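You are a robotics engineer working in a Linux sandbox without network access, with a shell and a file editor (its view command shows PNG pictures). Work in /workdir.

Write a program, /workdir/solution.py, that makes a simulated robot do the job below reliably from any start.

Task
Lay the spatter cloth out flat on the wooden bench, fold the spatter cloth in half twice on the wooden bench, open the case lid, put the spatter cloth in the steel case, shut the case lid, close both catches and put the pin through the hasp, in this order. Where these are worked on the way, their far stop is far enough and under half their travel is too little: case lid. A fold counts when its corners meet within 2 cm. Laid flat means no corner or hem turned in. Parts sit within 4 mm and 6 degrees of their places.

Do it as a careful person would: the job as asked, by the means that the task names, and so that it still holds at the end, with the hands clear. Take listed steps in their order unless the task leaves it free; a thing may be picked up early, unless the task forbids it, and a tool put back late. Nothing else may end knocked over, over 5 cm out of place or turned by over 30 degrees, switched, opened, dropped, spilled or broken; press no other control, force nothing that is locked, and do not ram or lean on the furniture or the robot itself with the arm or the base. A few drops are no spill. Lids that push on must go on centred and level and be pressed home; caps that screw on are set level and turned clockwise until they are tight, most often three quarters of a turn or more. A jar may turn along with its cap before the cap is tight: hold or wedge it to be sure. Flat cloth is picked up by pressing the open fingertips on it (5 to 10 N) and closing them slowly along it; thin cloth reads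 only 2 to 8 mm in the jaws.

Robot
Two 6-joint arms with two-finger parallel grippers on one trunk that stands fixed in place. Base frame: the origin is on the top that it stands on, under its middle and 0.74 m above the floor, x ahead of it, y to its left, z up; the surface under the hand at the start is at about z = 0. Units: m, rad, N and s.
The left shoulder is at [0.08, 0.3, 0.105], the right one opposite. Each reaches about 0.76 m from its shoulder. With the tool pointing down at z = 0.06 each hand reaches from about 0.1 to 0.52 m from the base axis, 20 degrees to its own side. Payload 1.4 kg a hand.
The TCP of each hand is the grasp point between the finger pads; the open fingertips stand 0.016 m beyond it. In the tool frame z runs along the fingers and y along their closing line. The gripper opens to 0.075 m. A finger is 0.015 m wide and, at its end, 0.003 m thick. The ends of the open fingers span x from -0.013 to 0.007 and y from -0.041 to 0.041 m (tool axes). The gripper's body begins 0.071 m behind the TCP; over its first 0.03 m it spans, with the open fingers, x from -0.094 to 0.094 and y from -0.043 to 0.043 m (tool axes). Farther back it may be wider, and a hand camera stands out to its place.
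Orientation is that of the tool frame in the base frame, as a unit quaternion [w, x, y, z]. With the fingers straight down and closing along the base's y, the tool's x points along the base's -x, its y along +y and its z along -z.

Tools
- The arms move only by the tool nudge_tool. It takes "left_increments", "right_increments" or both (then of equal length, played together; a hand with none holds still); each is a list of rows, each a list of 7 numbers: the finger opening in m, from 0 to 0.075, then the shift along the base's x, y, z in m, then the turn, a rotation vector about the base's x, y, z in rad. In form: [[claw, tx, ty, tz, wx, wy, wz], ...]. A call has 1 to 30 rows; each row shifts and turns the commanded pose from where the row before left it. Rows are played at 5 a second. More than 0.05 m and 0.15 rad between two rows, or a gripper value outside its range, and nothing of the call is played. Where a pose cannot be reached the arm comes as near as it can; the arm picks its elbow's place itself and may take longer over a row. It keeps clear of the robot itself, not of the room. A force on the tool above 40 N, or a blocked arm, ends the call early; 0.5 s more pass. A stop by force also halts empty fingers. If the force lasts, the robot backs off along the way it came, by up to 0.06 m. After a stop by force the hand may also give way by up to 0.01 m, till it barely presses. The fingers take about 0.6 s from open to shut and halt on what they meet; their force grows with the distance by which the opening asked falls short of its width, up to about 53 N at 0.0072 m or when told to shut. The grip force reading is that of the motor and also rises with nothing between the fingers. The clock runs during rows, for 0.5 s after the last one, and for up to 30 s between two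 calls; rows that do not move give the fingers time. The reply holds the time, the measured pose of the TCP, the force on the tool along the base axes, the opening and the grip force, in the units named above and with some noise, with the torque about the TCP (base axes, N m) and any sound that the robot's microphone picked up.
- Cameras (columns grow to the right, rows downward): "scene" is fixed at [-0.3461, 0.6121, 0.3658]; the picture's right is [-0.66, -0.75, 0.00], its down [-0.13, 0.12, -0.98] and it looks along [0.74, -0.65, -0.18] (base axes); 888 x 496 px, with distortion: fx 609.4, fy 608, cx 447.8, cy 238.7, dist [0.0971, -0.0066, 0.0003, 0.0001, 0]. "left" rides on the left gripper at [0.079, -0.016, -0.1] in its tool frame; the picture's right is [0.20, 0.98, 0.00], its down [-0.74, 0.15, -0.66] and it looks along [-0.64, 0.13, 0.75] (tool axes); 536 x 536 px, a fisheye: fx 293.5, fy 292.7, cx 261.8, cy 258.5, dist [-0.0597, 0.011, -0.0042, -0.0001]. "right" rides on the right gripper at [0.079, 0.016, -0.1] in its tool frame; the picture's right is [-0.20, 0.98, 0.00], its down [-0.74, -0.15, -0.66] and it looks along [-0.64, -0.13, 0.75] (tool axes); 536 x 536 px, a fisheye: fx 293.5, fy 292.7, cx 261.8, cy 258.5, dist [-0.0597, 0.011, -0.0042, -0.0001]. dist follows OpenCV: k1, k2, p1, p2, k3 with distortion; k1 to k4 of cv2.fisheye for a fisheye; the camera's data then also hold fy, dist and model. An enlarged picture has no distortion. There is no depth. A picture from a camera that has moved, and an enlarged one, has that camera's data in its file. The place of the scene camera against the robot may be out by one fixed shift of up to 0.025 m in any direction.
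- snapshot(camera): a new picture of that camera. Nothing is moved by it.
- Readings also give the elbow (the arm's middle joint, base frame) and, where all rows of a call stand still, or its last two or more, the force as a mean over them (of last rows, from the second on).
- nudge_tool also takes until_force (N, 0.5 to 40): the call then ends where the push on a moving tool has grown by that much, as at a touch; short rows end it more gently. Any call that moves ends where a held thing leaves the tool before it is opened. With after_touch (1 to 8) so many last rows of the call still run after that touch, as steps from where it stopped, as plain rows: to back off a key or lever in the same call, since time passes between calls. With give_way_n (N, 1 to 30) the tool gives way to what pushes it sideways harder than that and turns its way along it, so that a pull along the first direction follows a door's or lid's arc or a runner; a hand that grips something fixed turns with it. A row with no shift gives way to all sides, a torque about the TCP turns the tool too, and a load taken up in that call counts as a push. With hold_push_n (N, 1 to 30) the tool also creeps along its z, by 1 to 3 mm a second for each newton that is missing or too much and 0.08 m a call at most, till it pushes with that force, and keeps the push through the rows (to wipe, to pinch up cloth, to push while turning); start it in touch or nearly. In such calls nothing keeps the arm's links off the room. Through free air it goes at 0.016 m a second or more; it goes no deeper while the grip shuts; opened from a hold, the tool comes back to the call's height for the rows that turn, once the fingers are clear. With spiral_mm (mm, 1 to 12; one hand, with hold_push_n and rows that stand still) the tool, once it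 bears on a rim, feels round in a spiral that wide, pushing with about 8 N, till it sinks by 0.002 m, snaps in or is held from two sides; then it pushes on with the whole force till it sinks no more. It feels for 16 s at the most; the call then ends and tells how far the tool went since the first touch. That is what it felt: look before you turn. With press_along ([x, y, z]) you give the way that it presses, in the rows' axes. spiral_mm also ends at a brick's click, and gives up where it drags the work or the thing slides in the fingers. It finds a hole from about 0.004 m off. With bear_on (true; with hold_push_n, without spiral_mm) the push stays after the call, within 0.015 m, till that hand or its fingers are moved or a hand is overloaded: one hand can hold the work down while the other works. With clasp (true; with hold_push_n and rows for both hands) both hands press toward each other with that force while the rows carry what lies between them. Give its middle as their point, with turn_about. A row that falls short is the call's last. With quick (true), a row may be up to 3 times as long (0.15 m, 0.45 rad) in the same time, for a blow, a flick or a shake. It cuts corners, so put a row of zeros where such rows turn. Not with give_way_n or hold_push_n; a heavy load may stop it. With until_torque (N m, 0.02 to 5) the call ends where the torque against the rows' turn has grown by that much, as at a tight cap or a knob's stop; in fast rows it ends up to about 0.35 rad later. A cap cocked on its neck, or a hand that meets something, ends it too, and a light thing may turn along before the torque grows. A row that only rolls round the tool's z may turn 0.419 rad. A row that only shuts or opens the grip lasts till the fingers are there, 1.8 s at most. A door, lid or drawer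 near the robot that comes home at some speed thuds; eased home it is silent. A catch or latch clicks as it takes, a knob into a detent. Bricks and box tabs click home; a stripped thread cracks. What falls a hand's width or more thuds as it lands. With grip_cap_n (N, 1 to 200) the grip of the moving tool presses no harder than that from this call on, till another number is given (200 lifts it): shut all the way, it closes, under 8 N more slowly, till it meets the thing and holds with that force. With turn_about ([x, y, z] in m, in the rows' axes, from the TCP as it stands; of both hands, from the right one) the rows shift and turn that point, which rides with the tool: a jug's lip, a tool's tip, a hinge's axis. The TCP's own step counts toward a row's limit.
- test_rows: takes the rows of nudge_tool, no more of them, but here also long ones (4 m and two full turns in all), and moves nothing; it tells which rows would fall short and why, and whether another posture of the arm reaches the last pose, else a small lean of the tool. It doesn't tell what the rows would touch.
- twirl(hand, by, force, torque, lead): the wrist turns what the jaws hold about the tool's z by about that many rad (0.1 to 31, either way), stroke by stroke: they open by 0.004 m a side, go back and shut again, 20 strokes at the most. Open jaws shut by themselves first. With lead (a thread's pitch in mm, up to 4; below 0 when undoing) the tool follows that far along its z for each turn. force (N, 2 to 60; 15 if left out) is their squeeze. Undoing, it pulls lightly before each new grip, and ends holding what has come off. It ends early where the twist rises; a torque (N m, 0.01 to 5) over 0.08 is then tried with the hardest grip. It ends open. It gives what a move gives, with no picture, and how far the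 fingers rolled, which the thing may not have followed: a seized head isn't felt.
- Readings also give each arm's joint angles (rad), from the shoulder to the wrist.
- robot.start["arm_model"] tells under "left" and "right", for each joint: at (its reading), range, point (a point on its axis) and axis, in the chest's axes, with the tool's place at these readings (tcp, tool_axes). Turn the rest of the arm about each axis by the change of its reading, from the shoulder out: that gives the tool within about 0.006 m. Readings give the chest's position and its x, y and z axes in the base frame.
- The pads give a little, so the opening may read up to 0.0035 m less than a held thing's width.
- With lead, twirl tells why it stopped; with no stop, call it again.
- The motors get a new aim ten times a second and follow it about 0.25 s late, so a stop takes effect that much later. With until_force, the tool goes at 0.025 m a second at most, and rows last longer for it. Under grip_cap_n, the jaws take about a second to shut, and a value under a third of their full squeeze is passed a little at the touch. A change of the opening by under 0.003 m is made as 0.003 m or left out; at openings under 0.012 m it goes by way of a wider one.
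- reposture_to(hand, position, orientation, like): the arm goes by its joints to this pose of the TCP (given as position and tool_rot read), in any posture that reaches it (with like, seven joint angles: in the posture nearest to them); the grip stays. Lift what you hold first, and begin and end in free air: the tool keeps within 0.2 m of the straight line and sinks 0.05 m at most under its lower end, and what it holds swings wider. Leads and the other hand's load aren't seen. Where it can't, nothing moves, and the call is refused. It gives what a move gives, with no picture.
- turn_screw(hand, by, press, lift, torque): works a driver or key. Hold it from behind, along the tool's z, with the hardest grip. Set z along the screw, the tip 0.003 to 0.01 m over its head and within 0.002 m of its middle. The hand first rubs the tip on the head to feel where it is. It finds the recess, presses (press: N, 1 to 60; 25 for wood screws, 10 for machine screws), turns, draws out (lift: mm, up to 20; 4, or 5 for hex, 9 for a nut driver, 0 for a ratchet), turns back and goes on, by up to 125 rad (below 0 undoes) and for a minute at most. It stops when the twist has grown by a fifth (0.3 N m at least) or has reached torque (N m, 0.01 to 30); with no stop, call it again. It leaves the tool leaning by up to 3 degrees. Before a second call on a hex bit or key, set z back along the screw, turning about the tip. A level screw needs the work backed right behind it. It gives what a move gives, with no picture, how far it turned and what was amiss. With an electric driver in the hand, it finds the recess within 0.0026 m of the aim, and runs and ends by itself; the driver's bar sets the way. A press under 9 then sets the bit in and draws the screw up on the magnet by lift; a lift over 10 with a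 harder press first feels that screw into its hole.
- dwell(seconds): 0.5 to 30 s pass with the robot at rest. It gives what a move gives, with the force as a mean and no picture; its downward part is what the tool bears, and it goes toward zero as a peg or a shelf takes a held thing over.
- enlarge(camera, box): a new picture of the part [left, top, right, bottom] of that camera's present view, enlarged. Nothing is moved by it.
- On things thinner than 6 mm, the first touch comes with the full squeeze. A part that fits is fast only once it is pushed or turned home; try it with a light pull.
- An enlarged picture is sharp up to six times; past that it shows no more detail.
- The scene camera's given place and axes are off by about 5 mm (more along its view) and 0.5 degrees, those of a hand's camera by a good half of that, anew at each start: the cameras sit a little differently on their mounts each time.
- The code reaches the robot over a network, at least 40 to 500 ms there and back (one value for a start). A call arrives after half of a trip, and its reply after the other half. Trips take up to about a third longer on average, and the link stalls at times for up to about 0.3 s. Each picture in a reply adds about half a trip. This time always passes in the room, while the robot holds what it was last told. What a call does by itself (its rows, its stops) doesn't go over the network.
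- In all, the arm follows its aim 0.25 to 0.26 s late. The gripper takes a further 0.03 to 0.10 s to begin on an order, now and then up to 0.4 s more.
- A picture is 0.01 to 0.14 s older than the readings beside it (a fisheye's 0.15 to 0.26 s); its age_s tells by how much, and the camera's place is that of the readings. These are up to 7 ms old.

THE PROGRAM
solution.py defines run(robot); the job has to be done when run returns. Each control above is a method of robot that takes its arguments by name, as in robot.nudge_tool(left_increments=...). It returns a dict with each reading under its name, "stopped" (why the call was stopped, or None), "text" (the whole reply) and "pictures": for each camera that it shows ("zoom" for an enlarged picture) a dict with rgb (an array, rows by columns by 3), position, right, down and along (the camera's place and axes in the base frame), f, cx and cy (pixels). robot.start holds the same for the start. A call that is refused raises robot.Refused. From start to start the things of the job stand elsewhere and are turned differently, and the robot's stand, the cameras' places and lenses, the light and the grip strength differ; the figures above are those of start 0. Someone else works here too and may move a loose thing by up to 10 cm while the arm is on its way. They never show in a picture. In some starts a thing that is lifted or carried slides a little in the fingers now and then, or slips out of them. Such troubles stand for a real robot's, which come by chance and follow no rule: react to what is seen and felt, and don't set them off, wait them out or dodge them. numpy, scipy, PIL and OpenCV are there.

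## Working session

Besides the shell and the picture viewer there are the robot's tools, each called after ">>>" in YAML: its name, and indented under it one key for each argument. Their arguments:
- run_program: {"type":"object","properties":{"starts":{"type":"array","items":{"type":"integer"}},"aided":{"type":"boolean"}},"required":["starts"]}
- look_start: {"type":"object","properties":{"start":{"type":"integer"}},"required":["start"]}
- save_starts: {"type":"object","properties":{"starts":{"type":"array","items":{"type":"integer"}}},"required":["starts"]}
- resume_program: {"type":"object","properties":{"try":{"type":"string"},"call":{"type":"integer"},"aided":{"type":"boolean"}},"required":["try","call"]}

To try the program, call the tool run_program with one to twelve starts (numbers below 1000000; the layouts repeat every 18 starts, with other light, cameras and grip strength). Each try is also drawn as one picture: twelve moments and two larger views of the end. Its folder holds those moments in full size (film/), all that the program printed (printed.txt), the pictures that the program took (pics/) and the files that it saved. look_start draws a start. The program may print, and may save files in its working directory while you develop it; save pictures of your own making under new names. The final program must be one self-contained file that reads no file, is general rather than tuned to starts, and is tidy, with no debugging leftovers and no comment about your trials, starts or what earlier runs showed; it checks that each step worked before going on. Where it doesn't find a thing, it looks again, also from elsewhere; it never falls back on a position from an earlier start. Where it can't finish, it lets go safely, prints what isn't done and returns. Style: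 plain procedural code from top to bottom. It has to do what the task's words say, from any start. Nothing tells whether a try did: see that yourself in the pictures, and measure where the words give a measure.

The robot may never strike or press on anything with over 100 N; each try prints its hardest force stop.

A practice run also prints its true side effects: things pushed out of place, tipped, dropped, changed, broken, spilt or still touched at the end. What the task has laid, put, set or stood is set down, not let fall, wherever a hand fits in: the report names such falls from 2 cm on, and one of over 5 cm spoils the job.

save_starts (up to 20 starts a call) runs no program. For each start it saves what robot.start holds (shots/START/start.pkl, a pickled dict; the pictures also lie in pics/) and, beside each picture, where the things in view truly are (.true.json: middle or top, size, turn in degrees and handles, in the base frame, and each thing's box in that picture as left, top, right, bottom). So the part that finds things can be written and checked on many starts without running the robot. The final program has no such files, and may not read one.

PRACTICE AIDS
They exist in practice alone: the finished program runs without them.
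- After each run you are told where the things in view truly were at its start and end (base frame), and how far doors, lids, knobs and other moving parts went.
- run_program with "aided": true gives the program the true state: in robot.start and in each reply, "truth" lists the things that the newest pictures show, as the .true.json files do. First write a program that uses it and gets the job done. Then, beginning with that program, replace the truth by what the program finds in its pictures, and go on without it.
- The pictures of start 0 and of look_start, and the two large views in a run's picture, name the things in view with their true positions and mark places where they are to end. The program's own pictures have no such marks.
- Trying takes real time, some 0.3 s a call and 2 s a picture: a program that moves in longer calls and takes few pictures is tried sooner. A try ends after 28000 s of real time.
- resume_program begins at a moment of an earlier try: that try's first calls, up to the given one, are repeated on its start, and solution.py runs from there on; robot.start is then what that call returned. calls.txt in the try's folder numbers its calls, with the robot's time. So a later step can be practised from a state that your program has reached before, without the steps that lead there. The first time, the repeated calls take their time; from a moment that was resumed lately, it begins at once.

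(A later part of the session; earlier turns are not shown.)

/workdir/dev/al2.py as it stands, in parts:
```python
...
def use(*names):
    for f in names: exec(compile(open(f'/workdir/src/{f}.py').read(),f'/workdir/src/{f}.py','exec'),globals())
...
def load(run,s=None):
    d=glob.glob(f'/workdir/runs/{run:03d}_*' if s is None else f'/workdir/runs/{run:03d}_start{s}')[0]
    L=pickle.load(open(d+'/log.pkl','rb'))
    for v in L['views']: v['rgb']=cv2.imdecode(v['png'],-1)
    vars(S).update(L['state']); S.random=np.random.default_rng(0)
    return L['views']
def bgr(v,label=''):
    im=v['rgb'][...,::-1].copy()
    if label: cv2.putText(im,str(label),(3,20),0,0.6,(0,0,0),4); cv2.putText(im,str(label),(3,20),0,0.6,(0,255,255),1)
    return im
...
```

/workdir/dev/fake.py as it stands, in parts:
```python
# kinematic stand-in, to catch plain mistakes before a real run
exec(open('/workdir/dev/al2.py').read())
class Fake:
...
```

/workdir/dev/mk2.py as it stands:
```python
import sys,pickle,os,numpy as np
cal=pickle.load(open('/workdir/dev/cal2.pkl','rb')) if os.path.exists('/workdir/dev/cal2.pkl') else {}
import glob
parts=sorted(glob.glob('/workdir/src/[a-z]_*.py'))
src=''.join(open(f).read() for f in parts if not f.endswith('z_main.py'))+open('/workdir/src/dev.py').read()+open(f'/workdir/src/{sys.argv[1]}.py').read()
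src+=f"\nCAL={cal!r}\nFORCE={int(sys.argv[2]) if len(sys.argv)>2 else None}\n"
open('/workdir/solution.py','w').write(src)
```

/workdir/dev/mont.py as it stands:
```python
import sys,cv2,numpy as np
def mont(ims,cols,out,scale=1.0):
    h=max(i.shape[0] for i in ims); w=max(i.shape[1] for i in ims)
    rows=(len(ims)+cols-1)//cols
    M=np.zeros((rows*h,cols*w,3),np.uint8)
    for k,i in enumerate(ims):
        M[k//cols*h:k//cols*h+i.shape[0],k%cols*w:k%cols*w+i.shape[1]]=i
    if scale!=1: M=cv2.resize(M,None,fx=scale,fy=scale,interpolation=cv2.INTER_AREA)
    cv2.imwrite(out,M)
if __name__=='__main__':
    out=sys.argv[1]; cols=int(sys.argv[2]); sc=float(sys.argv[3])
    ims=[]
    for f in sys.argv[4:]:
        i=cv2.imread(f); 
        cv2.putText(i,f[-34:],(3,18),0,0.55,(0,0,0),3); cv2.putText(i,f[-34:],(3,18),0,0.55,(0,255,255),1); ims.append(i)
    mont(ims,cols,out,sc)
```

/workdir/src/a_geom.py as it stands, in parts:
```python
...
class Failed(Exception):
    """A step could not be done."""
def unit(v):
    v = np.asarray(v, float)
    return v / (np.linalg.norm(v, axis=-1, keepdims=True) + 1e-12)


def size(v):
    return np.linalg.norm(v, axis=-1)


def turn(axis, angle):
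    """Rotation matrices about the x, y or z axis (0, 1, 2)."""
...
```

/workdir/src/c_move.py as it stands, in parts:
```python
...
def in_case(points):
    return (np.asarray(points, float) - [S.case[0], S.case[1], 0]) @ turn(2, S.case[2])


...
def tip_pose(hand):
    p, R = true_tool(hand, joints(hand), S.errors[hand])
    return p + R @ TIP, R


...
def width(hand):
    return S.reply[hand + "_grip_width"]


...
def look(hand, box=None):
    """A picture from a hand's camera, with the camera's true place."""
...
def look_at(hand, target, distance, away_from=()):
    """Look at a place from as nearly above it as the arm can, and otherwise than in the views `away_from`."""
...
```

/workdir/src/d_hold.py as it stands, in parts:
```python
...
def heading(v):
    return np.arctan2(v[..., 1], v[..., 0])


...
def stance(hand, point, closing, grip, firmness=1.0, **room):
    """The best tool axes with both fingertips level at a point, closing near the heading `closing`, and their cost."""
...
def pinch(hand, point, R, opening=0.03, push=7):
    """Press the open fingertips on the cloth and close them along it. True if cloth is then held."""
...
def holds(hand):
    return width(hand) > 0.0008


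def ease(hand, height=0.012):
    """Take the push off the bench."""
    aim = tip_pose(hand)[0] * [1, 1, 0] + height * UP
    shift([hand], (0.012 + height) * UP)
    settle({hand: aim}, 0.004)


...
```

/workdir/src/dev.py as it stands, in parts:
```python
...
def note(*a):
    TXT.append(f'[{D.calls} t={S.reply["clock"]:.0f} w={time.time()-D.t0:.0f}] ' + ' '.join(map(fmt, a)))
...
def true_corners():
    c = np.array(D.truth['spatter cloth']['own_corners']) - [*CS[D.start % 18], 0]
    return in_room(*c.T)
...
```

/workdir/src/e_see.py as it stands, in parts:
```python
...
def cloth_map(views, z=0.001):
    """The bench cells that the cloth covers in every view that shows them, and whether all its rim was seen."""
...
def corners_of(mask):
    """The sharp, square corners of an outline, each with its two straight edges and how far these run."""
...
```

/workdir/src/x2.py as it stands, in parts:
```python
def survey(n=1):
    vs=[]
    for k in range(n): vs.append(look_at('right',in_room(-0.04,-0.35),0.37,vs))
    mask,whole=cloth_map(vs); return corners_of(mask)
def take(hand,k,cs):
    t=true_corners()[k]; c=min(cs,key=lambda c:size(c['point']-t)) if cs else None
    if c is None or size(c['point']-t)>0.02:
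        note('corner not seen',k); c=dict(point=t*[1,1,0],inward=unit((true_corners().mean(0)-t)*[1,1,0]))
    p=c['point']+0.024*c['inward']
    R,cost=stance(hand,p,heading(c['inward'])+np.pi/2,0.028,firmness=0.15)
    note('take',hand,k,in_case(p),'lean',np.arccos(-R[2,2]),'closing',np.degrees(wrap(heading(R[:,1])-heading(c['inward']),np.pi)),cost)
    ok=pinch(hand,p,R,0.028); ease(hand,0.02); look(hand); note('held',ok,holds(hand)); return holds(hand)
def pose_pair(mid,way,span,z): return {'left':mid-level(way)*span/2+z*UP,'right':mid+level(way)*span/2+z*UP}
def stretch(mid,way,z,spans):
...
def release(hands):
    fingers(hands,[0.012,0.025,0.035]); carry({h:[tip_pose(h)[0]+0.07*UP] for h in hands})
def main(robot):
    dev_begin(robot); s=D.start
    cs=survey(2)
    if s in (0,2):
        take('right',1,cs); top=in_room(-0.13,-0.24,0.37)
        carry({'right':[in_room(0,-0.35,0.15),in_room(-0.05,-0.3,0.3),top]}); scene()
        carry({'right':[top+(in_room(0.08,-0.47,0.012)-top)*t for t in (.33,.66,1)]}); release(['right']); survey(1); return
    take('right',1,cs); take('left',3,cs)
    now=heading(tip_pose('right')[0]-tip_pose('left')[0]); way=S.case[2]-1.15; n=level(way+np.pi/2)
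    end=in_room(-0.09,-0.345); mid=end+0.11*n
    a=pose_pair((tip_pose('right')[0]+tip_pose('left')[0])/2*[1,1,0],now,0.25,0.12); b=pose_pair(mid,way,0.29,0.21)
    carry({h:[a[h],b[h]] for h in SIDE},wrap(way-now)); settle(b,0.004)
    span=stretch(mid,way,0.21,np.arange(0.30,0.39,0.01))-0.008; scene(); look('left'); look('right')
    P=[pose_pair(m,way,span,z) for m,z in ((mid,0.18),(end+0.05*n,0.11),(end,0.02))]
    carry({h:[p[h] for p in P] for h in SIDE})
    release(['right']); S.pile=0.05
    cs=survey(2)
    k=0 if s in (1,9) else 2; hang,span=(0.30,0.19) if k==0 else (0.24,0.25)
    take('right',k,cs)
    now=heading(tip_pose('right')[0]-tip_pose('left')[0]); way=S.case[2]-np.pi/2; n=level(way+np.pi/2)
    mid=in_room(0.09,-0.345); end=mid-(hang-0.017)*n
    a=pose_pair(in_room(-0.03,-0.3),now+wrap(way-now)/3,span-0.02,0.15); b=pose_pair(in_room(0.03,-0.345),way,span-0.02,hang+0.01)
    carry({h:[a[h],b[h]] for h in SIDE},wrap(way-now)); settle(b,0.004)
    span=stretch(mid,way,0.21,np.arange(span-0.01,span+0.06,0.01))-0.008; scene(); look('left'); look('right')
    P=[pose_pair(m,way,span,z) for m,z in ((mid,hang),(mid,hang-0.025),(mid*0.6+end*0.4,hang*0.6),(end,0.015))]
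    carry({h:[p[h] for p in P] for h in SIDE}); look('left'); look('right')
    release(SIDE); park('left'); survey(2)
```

>>> run_program:
  starts: [1,2,3,4,8]
  aided: true

```text
start 1: the program ran to its end; ended at 192 s after 110 calls; force stops 0; side effects: none; picture: runs/010_start1/film.png
truly, at the start (base frame, m): spatter cloth middle [0.239, -0.253, 0.018], its own corners [[0.292, -0.187, 0.001], [0.304, -0.342, 0.001], [0.251, -0.241, 0.054], [0.171, -0.159, 0.001]], 29% lying open; wooden bench top [0.245, 0.2, 0.0], turned 90.0 degrees; case lid middle [0.32, 0.088, 0.054], turned to -0.0 degrees (shut 0.0, open 102.0); steel case top [0.32, 0.095, 0.004], turned 0.0 degrees; locking pin middle [0.138, 0.087, 0.008], turned -28.0 degrees; bracket rib middle [0.385, 0.34, 0.041], turned -90.0 degrees; box leaflet middle [0.539, -0.31, 0.133], turned -90.0 degrees; clamp nut middle [0.295, 0.332, 0.022], turned -90.0 degrees; clamp strap middle [0.325, 0.39, 0.025], turned -90.0 degrees; clamp strap middle [0.325, 0.446, 0.025], turned -90.0 degrees; clamp nut middle [0.22, 0.332, 0.022], turned -90.0 degrees; heel pin middle [0.21, 0.39, 0.025], turned -90.0 degrees; steel case middle [0.306, 0.083, 0.025], turned 0.0 degrees; tee weld sample middle [0.245, -0.465, 0.022], turned -90.0 degrees; heel pin middle [0.21, 0.446, 0.025], turned -90.0 degrees; far case catch middle [0.39, -0.053, 0.03], turned to 50.0 degrees (shut 0.0, open 50.0)
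truly, at the end (base frame, m): spatter cloth middle [0.251, -0.273, 0.015], its own corners [[0.338, -0.187, 0.001], [0.35, -0.4, 0.008], [0.259, -0.243, 0.046], [0.171, -0.159, 0.001]], 41% lying open; wooden bench top [0.245, 0.2, 0.0], turned 90.0 degrees; case lid middle [0.32, 0.088, 0.054], turned to -0.0 degrees (shut 0.0, open 102.0); steel case top [0.32, 0.095, 0.004], turned 0.0 degrees; locking pin middle [0.138, 0.087, 0.008], turned -28.0 degrees; tee weld sample middle [0.245, -0.465, 0.022], turned -90.0 degrees; clamp nut middle [0.295, 0.332, 0.022], turned -90.0 degrees; clamp nut middle [0.22, 0.332, 0.022], turned -90.0 degrees; heel pin middle [0.21, 0.39, 0.025], turned -90.0 degrees; stop pin middle [0.15, 0.334, 0.035], turned -90.0 degrees; clamp strap middle [0.325, 0.39, 0.025], turned -90.0 degrees; bracket rib middle [0.385, 0.34, 0.041], turned -90.0 degrees; stop pin middle [0.15, 0.39, 0.035], turned -90.0 degrees; butt weld sample middle [0.16, -0.439, 0.018], turned -90.0 degrees; corner weld sample middle [0.245, -0.545, 0.022], turned -90.0 degrees; box leaflet middle [0.539, -0.31, 0.133], turned -90.0 degrees
truly, parts that move: case lid turns from 0 (shut) to 102 (open) degrees: -0 at the start, -0 to -0 on the way, -0 at the end; far case catch turns from 0 (shut) to 50 (open) degrees: 50 at the start, 50 to 50 on the way, 50 at the end; near case catch turns from 0 (shut) to 50 (open) degrees: 50 at the start, 50 to 50 on the way, 50 at the end

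start 2: the program ran to its end; ended at 97 s after 58 calls; force stops 0; side effects: none; picture: runs/010_start2/film.png
truly, at the start (base frame, m): spatter cloth middle [0.256, -0.228, 0.018], its own corners [[0.28, -0.148, 0.001], [0.352, -0.274, 0.001], [0.302, -0.223, 0.034], [0.147, -0.174, 0.001]], 28% lying open; wooden bench top [0.245, 0.2, 0.0], turned 90.0 degrees; case lid middle [0.32, 0.088, 0.054], turned to -0.0 degrees (shut 0.0, open 102.0); steel case top [0.32, 0.095, 0.004], turned 0.0 degrees; locking pin middle [0.157, -0.052, 0.008], turned -169.0 degrees; bracket rib middle [0.385, 0.34, 0.041], turned -90.0 degrees; box leaflet middle [0.539, -0.31, 0.133], turned -90.0 degrees; clamp nut middle [0.295, 0.332, 0.022], turned -90.0 degrees; clamp strap middle [0.325, 0.39, 0.025], turned -90.0 degrees; clamp strap middle [0.325, 0.446, 0.025], turned -90.0 degrees; clamp nut middle [0.22, 0.332, 0.022], turned -90.0 degrees; heel pin middle [0.21, 0.39, 0.025], turned -90.0 degrees; steel case middle [0.306, 0.083, 0.025], turned 0.0 degrees; tee weld sample middle [0.245, -0.465, 0.022], turned -90.0 degrees; heel pin middle [0.21, 0.446, 0.025], turned -90.0 degrees; far case catch middle [0.39, -0.053, 0.03], turned to 50.0 degrees (shut 0.0, open 50.0)
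truly, at the end (base frame, m): spatter cloth middle [0.264, -0.234, 0.018], its own corners [[0.285, -0.147, 0.003], [0.363, -0.292, 0.001], [0.307, -0.227, 0.035], [0.147, -0.174, 0.001]], 32% lying open; wooden bench top [0.245, 0.2, 0.0], turned 90.0 degrees; case lid middle [0.32, 0.088, 0.054], turned to -0.0 degrees (shut 0.0, open 102.0); steel case top [0.32, 0.095, 0.004], turned 0.0 degrees; locking pin middle [0.157, -0.052, 0.008], turned -169.0 degrees; clamp nut middle [0.22, 0.332, 0.022], turned -90.0 degrees; clamp nut middle [0.295, 0.332, 0.022], turned -90.0 degrees; heel pin middle [0.21, 0.39, 0.025], turned -90.0 degrees; stop pin middle [0.15, 0.334, 0.035], turned -90.0 degrees; clamp strap middle [0.325, 0.39, 0.025], turned -90.0 degrees; stop pin middle [0.15, 0.39, 0.035], turned -90.0 degrees; bracket rib middle [0.385, 0.34, 0.041], turned -90.0 degrees; heel pin middle [0.21, 0.446, 0.025], turned -90.0 degrees; clamp strap middle [0.325, 0.446, 0.025], turned -90.0 degrees; stop pin middle [0.15, 0.446, 0.035], turned -90.0 degrees; near case catch middle [0.25, -0.053, 0.03], turned to 50.0 degrees (shut 0.0, open 50.0)
truly, parts that move: case lid turns from 0 (shut) to 102 (open) degrees: -0 at the start, -0 to -0 on the way, -0 at the end; far case catch turns from 0 (shut) to 50 (open) degrees: 50 at the start, 50 to 50 on the way, 50 at the end; near case catch turns from 0 (shut) to 50 (open) degrees: 50 at the start, 50 to 50 on the way, 50 at the end

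start 3: the program ran to its end; ended at 192 s after 97 calls; force stops 0; side effects: none; picture: runs/010_start3/film.png
truly, at the start (base frame, m): spatter cloth middle [0.31, -0.273, 0.018], its own corners [[0.346, -0.193, 0.001], [0.409, -0.331, 0.001], [0.328, -0.26, 0.047], [0.194, -0.226, 0.001]], 29% lying open; wooden bench top [0.295, 0.15, 0.0], turned 90.0 degrees; case lid middle [0.37, 0.038, 0.054], turned to -0.0 degrees (shut 0.0, open 102.0); steel case top [0.37, 0.045, 0.004], turned 0.0 degrees; locking pin middle [0.133, 0.003, 0.008], turned -171.0 degrees; bracket rib middle [0.435, 0.29, 0.041], turned -90.0 degrees; clamp strap middle [0.375, 0.34, 0.025], turned -90.0 degrees; clamp nut middle [0.345, 0.282, 0.022], turned -90.0 degrees; clamp strap middle [0.375, 0.396, 0.025], turned -90.0 degrees; clamp nut middle [0.27, 0.282, 0.022], turned -90.0 degrees; heel pin middle [0.26, 0.34, 0.025], turned -90.0 degrees; heel pin middle [0.26, 0.396, 0.025], turned -90.0 degrees; box leaflet middle [0.589, -0.36, 0.133], turned -90.0 degrees; stop pin middle [0.2, 0.284, 0.035], turned -90.0 degrees; stop pin middle [0.2, 0.34, 0.035], turned -90.0 degrees; far case catch middle [0.44, -0.103, 0.03], turned to 50.0 degrees (shut 0.0, open 50.0)
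truly, at the end (base frame, m): spatter cloth middle [0.315, -0.281, 0.017], its own corners [[0.352, -0.192, 0.002], [0.41, -0.348, 0.027], [0.336, -0.27, 0.042], [0.194, -0.225, 0.001]], 33% lying open; wooden bench top [0.295, 0.15, 0.0], turned 90.0 degrees; case lid middle [0.37, 0.038, 0.054], turned to -0.0 degrees (shut 0.0, open 102.0); steel case top [0.37, 0.045, 0.004], turned 0.0 degrees; locking pin middle [0.133, 0.003, 0.008], turned -171.0 degrees; heel pin middle [0.26, 0.34, 0.025], turned -90.0 degrees; stop pin middle [0.2, 0.34, 0.035], turned -90.0 degrees; stop pin middle [0.2, 0.284, 0.035], turned -90.0 degrees; clamp nut middle [0.27, 0.282, 0.022], turned -90.0 degrees; heel pin middle [0.26, 0.396, 0.025], turned -90.0 degrees; stop pin middle [0.2, 0.396, 0.035], turned -90.0 degrees; clamp nut middle [0.345, 0.282, 0.022], turned -90.0 degrees; butt weld sample middle [0.21, -0.489, 0.018], turned -90.0 degrees; clamp strap middle [0.375, 0.34, 0.025], turned -90.0 degrees; clamp strap middle [0.375, 0.396, 0.025], turned -90.0 degrees; bracket rib middle [0.435, 0.29, 0.041], turned -90.0 degrees
truly, parts that move: case lid turns from 0 (shut) to 102 (open) degrees: -0 at the start, -0 to -0 on the way, -0 at the end; far case catch turns from 0 (shut) to 50 (open) degrees: 50 at the start, 50 to 50 on the way, 50 at the end; near case catch turns from 0 (shut) to 50 (open) degrees: 50 at the start, 50 to 50 on the way, 50 at the end

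start 4: the program ran to its end; ended at 195 s after 115 calls; force stops 0; side effects: none; picture: runs/010_start4/film.png
truly, at the start (base frame, m): spatter cloth middle [0.399, -0.202, 0.018], its own corners [[0.433, -0.127, 0.005], [0.494, -0.268, 0.001], [0.456, -0.222, 0.032], [0.278, -0.161, 0.001]], 29% lying open; wooden bench top [0.345, 0.2, 0.0], turned 90.0 degrees; case lid middle [0.42, 0.088, 0.054], turned to -0.0 degrees (shut 0.0, open 102.0); locking pin middle [0.189, 0.137, 0.008], turned 63.0 degrees; clamp nut middle [0.395, 0.332, 0.022], turned -90.0 degrees; bracket rib middle [0.485, 0.34, 0.041], turned -90.0 degrees; clamp nut middle [0.32, 0.332, 0.022], turned -90.0 degrees; clamp strap middle [0.425, 0.39, 0.025], turned -90.0 degrees; heel pin middle [0.31, 0.39, 0.025], turned -90.0 degrees; stop pin middle [0.25, 0.334, 0.035], turned -90.0 degrees; clamp strap middle [0.425, 0.446, 0.025], turned -90.0 degrees; stop pin middle [0.25, 0.39, 0.035], turned -90.0 degrees; heel pin middle [0.31, 0.446, 0.025], turned -90.0 degrees; tee weld sample middle [0.345, -0.465, 0.022], turned -90.0 degrees; butt weld sample middle [0.26, -0.439, 0.018], turned -90.0 degrees; stop pin middle [0.25, 0.446, 0.035], turned -90.0 degrees
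truly, at the end (base frame, m): spatter cloth middle [0.413, -0.208, 0.015], its own corners [[0.451, -0.122, 0.007], [0.559, -0.275, 0.001], [0.46, -0.218, 0.033], [0.278, -0.161, 0.001]], 38% lying open; wooden bench top [0.345, 0.2, 0.0], turned 90.0 degrees; case lid middle [0.42, 0.088, 0.054], turned to -0.0 degrees (shut 0.0, open 102.0); locking pin middle [0.189, 0.137, 0.008], turned 63.0 degrees; box leaflet middle [0.654, -0.312, 0.133], turned -90.0 degrees; stop pin middle [0.25, 0.334, 0.035], turned -90.0 degrees; stop pin middle [0.25, 0.39, 0.035], turned -90.0 degrees; clamp nut middle [0.32, 0.332, 0.022], turned -90.0 degrees; heel pin middle [0.31, 0.39, 0.025], turned -90.0 degrees; stop pin middle [0.25, 0.446, 0.035], turned -90.0 degrees; heel pin middle [0.31, 0.446, 0.025], turned -90.0 degrees; clamp nut middle [0.395, 0.332, 0.022], turned -90.0 degrees; far case catch middle [0.49, -0.053, 0.03], turned to 50.0 degrees (shut 0.0, open 50.0); clamp strap middle [0.425, 0.39, 0.025], turned -90.0 degrees; tee weld sample middle [0.345, -0.465, 0.022], turned -90.0 degrees; clamp strap middle [0.425, 0.446, 0.025], turned -90.0 degrees
truly, parts that move: case lid turns from 0 (shut) to 102 (open) degrees: -0 at the start, -0 to -0 on the way, -0 at the end; near case catch turns from 0 (shut) to 50 (open) degrees: 50 at the start, 50 to 50 on the way, 50 at the end; far case catch turns from 0 (shut) to 50 (open) degrees: 50 at the start, 50 to 50 on the way, 50 at the end

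start 8: the program ran to its end; ended at 35 s after 24 calls; force stops 0; side effects: none; picture: runs/010_start8/film.png
truly, at the start (base frame, m): spatter cloth middle [0.272, -0.174, 0.015], its own corners [[0.309, -0.096, 0.001], [0.373, -0.231, 0.002], [0.261, -0.129, 0.036], [0.171, -0.112, 0.001]], 30% lying open; wooden bench top [0.245, 0.25, 0.0], turned 90.0 degrees; case lid middle [0.32, 0.138, 0.054], turned to -0.0 degrees (shut 0.0, open 102.0); steel case top [0.32, 0.145, 0.004], turned 0.0 degrees; locking pin middle [0.156, 0.009, 0.008], turned -34.0 degrees; bracket rib middle [0.385, 0.39, 0.041], turned -90.0 degrees; box leaflet middle [0.539, -0.26, 0.133], turned -90.0 degrees; clamp nut middle [0.295, 0.382, 0.022], turned -90.0 degrees; clamp strap middle [0.325, 0.44, 0.025], turned -90.0 degrees; steel case middle [0.306, 0.133, 0.025], turned 0.0 degrees; clamp nut middle [0.22, 0.382, 0.022], turned -90.0 degrees; tee weld sample middle [0.245, -0.415, 0.022], turned -90.0 degrees; clamp strap middle [0.325, 0.496, 0.025], turned -90.0 degrees; heel pin middle [0.21, 0.44, 0.025], turned -90.0 degrees; corner weld sample middle [0.245, -0.495, 0.022], turned -90.0 degrees; stop pin middle [0.15, 0.384, 0.035], turned -90.0 degrees
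truly, at the end (base frame, m): spatter cloth middle [0.276, -0.176, 0.015], its own corners [[0.309, -0.096, 0.001], [0.383, -0.233, 0.001], [0.265, -0.13, 0.031], [0.171, -0.112, 0.001]], 32% lying open; wooden bench top [0.245, 0.25, 0.0], turned 90.0 degrees; case lid middle [0.32, 0.138, 0.054], turned to -0.0 degrees (shut 0.0, open 102.0); steel case top [0.32, 0.145, 0.004], turned 0.0 degrees; locking pin middle [0.156, 0.009, 0.008], turned -34.0 degrees; clamp nut middle [0.295, 0.382, 0.022], turned -90.0 degrees; clamp nut middle [0.22, 0.382, 0.022], turned -90.0 degrees; stop pin middle [0.15, 0.384, 0.035], turned -90.0 degrees; heel pin middle [0.21, 0.44, 0.025], turned -90.0 degrees; bracket rib middle [0.385, 0.39, 0.041], turned -90.0 degrees; clamp strap middle [0.325, 0.44, 0.025], turned -90.0 degrees; stop pin middle [0.15, 0.44, 0.035], turned -90.0 degrees; butt weld sample middle [0.16, -0.389, 0.018], turned -90.0 degrees; heel pin middle [0.21, 0.496, 0.025], turned -90.0 degrees; clamp strap middle [0.325, 0.496, 0.025], turned -90.0 degrees; stop pin middle [0.15, 0.496, 0.035], turned -90.0 degrees
truly, parts that move: case lid turns from 0 (shut) to 102 (open) degrees: -0 at the start, -0 to -0 on the way, -0 at the end; far case catch turns from 0 (shut) to 50 (open) degrees: 50 at the start, 50 to 50 on the way, 50 at the end
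```

```bash
cd /workdir; grep -hE "RESULT|not seen" runs/010_start*/log.txt | cut -d']' -f2- | sort | cut -c1-160; cat > /tmp/v.py <<'E'
exec(open('/workdir/dev/al2.py').read()); use('b_calib','c_move','d_hold','e_see')
ims=[]
for s in (1,3,4):
    V=load(10,s); R=[l.split('RESULT')[1].split('lean')[0] for l in open(f'/workdir/runs/010_start{s}/log.txt') if 'RESULT' in l]
    ks=[k for k,v in enumerate(V) if v['where'][-1]=='pinch']
    for k,r in zip(ks,R):
        for j in range(3):
            v=V[k+j]; im=cv2.resize(v['rgb'][160:270,205:330,::-1],None,fx=1.7,fy=1.7,interpolation=cv2.INTER_CUBIC)
            if j==0: cv2.putText(im,r,(0,14),0,0.45,(255,255,255),1)
            ims.append(im)
mont(ims,6,'/tmp/a.png')
E
python /tmp/v.py
```

```text
 RESULT bis 0.02 0 0.028 7 lean 0 w 0 0 corner moved [-0.006,0.003,-0.002] from tip [-0.003,-0.014,0.022]
 RESULT bis 0.02 0 0.028 7 lean 0.1 w 0.0005 0.0005 corner moved [0.004,-0.004,-0.002] from tip [0.001,0.001,-0.006]
 RESULT bis 0.02 0 0.028 7 lean 0.75 w 0 0 corner moved [0.013,0.005,-0.001] from tip [0.013,-0.012,0.02]
 RESULT bis 0.03 0 0.038 7 lean 0 w 0.0017 0.0017 corner moved [-0.01,0.009,0.003] from tip [-0.0,0.001,-0.002]
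 RESULT bis 0.03 0 0.038 7 lean 0 w 0.0027 0.0025 corner moved [-0.008,0.009,0.001] from tip [-0.005,-0.001,0.001]
 RESULT bis 0.03 0 0.038 7 lean 0.1 w 0.002 0.0018 corner moved [-0.004,0.011,0.013] from tip [-0.001,0.001,-0.019]
 RESULT bis 0.03 0 0.038 7 lean 0.75 w 0 0 corner moved [0.007,0.008,-0.001] from tip [0.015,-0.002,0.023]
 RESULT edge 0.015 0.015 0.023 7 lean 0 w 0 0 corner moved [-0.0,-0.002,-0.001] from tip [-0.009,-0.004,0.026]
 RESULT edge 0.015 0.015 0.023 7 lean 0.75 w 0.0019 0 corner moved [0.003,0.004,-0.001] from tip [0.012,-0.002,0.022]
 RESULT edge 0.022 0.015 0.03 4 lean 0 w 0.0018 0 corner moved [-0.003,-0.005,0.0] from tip [-0.01,-0.01,0.022]
 RESULT edge 0.022 0.015 0.03 7 lean 0 w 0.0013 0.0013 corner moved [0.012,0.011,0.01] from tip [-0.015,0.004,-0.004]
 RESULT edge 0.022 0.015 0.03 7 lean 0 w 0.0024 0.0014 corner moved [0.001,0.005,0.003] from tip [-0.014,0.002,-0.001]
 RESULT edge 0.03 0.015 0.038 7 lean 0 w 0 0 corner moved [-0.002,0.011,0.0] from tip [-0.013,-0.02,0.026]
 RESULT edge 0.03 0.015 0.038 7 lean 0 w 0.0005 0.0005 corner moved [-0.0,0.008,0.011] from tip [0.007,0.002,-0.01]
 RESULT edge 0.03 0.015 0.038 7 lean 0.45 w 0.0021 0.0021 corner moved [0.013,0.011,0.003] from tip [-0.012,0.004,0.005]
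 RESULT edge 0.04 0.02 0.05 7 lean 0 w 0.002 0.002 corner moved [0.0,0.024,0.02] from tip [-0.013,0.001,-0.026]
 RESULT edge 0.04 0.02 0.05 7 lean 0 w 0.0023 0.0023 corner moved [-0.017,0.007,0.0] from tip [0.013,-0.002,-0.0]
 RESULT edge 0.04 0.02 0.05 7 lean 0.1 w 0.0023 0.0023 corner moved [0.011,0.024,0.0] from tip [-0.017,0.004,0.003]
 RESULT sym 0.04 0 0.05 7 lean 0 w 0 0 corner moved [0.001,-0.004,0.002] from tip [-0.037,0.0,0.018]
 RESULT sym 0.04 0 0.05 7 lean 0 w 0.002 0.002 corner moved [0.002,0.005,0.018] from tip [-0.034,0.002,-0.021]
 RESULT sym 0.04 0 0.05 7 lean 0.05 w 0.0019 0.0019 corner moved [-0.005,-0.0,0.01] from tip [-0.037,-0.003,-0.009]
 not seen
 not seen
 not seen
```

View /tmp/a.png

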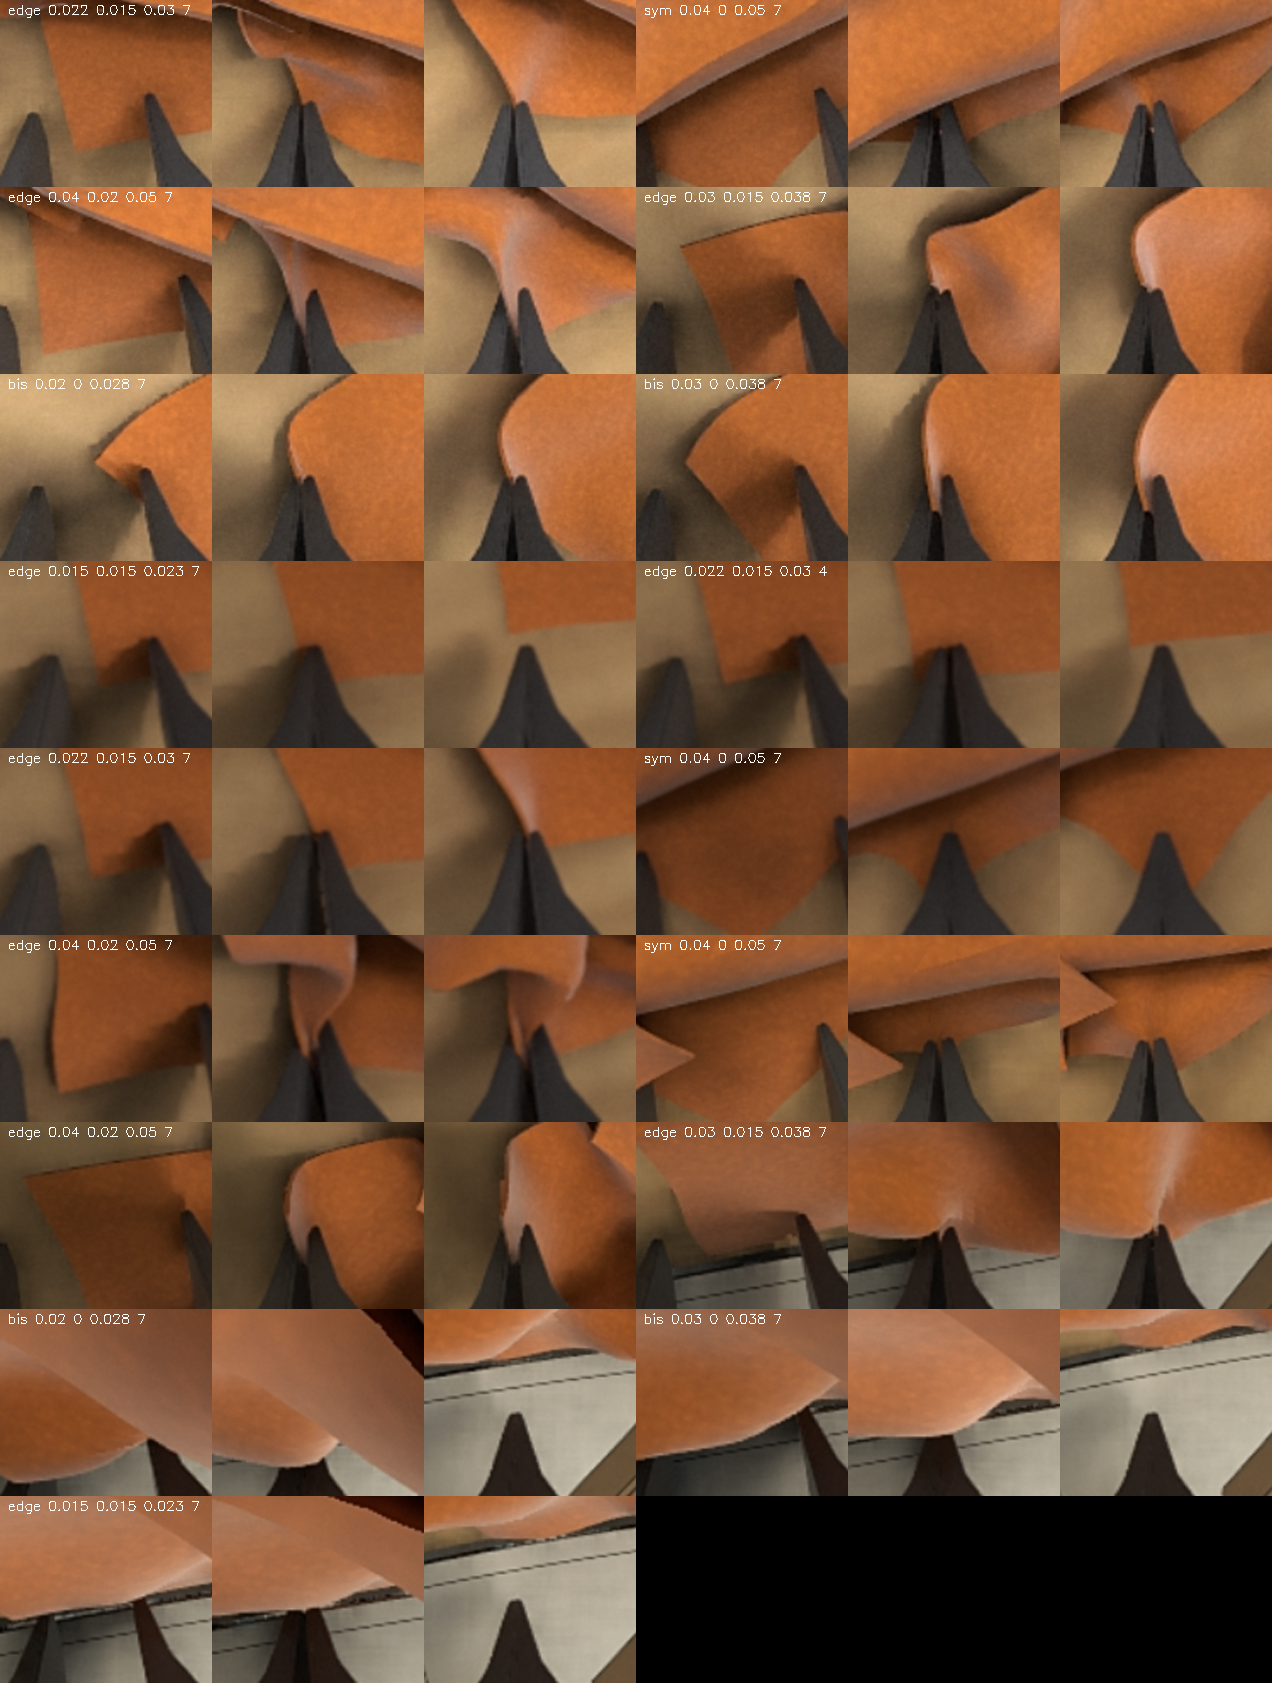

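```bash
cd /workdir
cat > /tmp/v.py <<'E'
exec(open('/workdir/dev/al2.py').read()); use('b_calib','c_move','d_hold','e_see')
ims=[]
V=load(9,0); ims+=[bgr(V[3])[:496,330:866],bgr(V[4])[:496]]
V=load(9,1); ims+=[bgr(V[4])[:496,330:866],bgr(V[7])[:496]]
V=load(9,9); ims+=[bgr(V[4])[:496,330:866],bgr(V[7])[:496]]
mont(ims,3,'/tmp/a.png',0.8)
E
python /tmp/v.py
```

```text
(no output)
```

View /tmp/a.png

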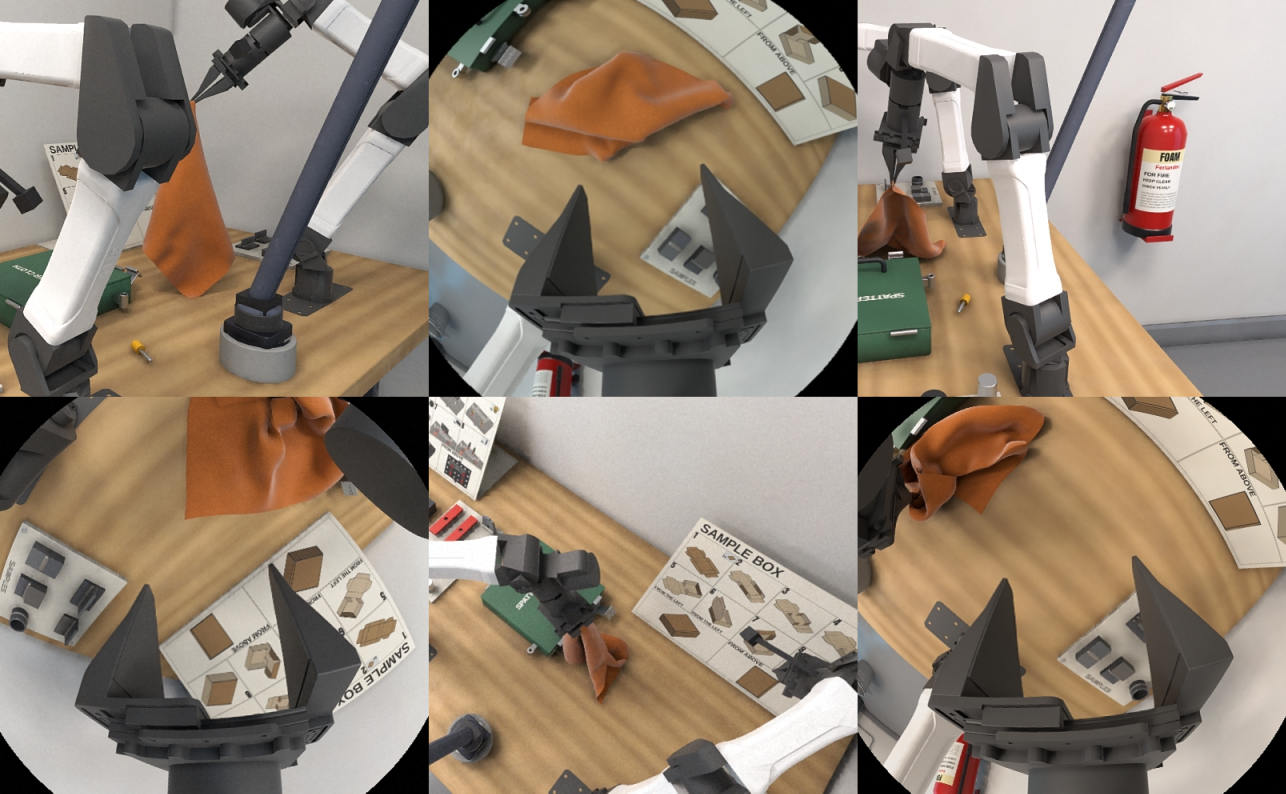

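```bash
cd /workdir && python - <<'E'
s=open('src/d_hold.py').read()
s=s.replace("return width(hand) > 0.0008","return width(hand) > 0.00025")
open('src/d_hold.py','w').write(s)
s=open('src/x2.py').read()
old=s[s.index("def take("):s.index("def pose_pair")]
new='''def take(hand,k,n=2):
    for attempt in range(2):
        if hand=='left' and attempt==0: cs=D.cs
        elif hand=='left': cs=corners_of(cloth_map([look_at('left',true_corners()[k],0.2)])[0])
        else: cs=D.cs=survey(n)
        t=true_corners()[k]; c=min(cs,key=lambda c:size(c['point']-t)) if cs else None
        if c is None or size(c['point']-t)>0.02:
            note('corner not seen',k); i=unit((true_corners().mean(0)-t)*[1,1,0]); c=dict(point=t*[1,1,0],inward=i,edges=[dict(along=turn(2,a)@i) for a in (.78,-.78)])
        op=0.05; opts=[(c['point']+0.017*c['inward'],heading(c['inward']),'bis')]
        for e,f in (c['edges'],c['edges'][::-1]): opts.append((c['point']+0.018*e['along']+0.013*f['along'],heading(f['along']),'edge'))
        p,cl,m,R,cost=min([(p,cl,m,*stance(hand,p,cl,op,firmness=5)) for p,cl,m in opts],key=lambda o:o[4])
        note('take',hand,k,m,in_case(p),'lean',np.arccos(-R[2,2]),cost)
        ok=pinch(hand,p,R,op); ease(hand,0.02); look(hand); note('held',ok,holds(hand),((true_corners()[k]-tip_pose(hand)[0])@R).round(3))
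        if holds(hand): return
        release([hand])
    raise Failed('no hold')
'''
s=s.replace(old,new)
s=s.replace("    cs=survey(2)\n    if s in (0,2):","    if s in (-1,):").replace("take('right',1,cs); take('left',3,cs)","take('right',1); take('left',3)").replace("    cs=survey(2)\n    k=0","    k=0").replace("take('right',k,cs)","take('right',k)")
open('src/x2.py','w').write(s)
E
python dev/mk2.py x2 && python dev/fake.py 1 | cut -c1-400 | tail -5
```

```text
1 sim 130 cpu 20 ['[66 t=105 w=14] span 0.24 0.2419 pull 0', '[67 t=106 w=14] span 0.25 0.2522 pull 0', '[70 t=106 w=16] carry left room 0.1315 clear 0.03686 jump 0.1085 off wish 0.8919', '[70 t=106 w=16] carry right room 0.132 clear 0.01527 jump 0.1961 off wish 0.5407', '[74 t=113 w=17] carry left room 0.1495 clear 0.02779 jump 0.03463 off wish 0.1441', '[74 t=113 w=17] carry right room 0.1508 cl
```

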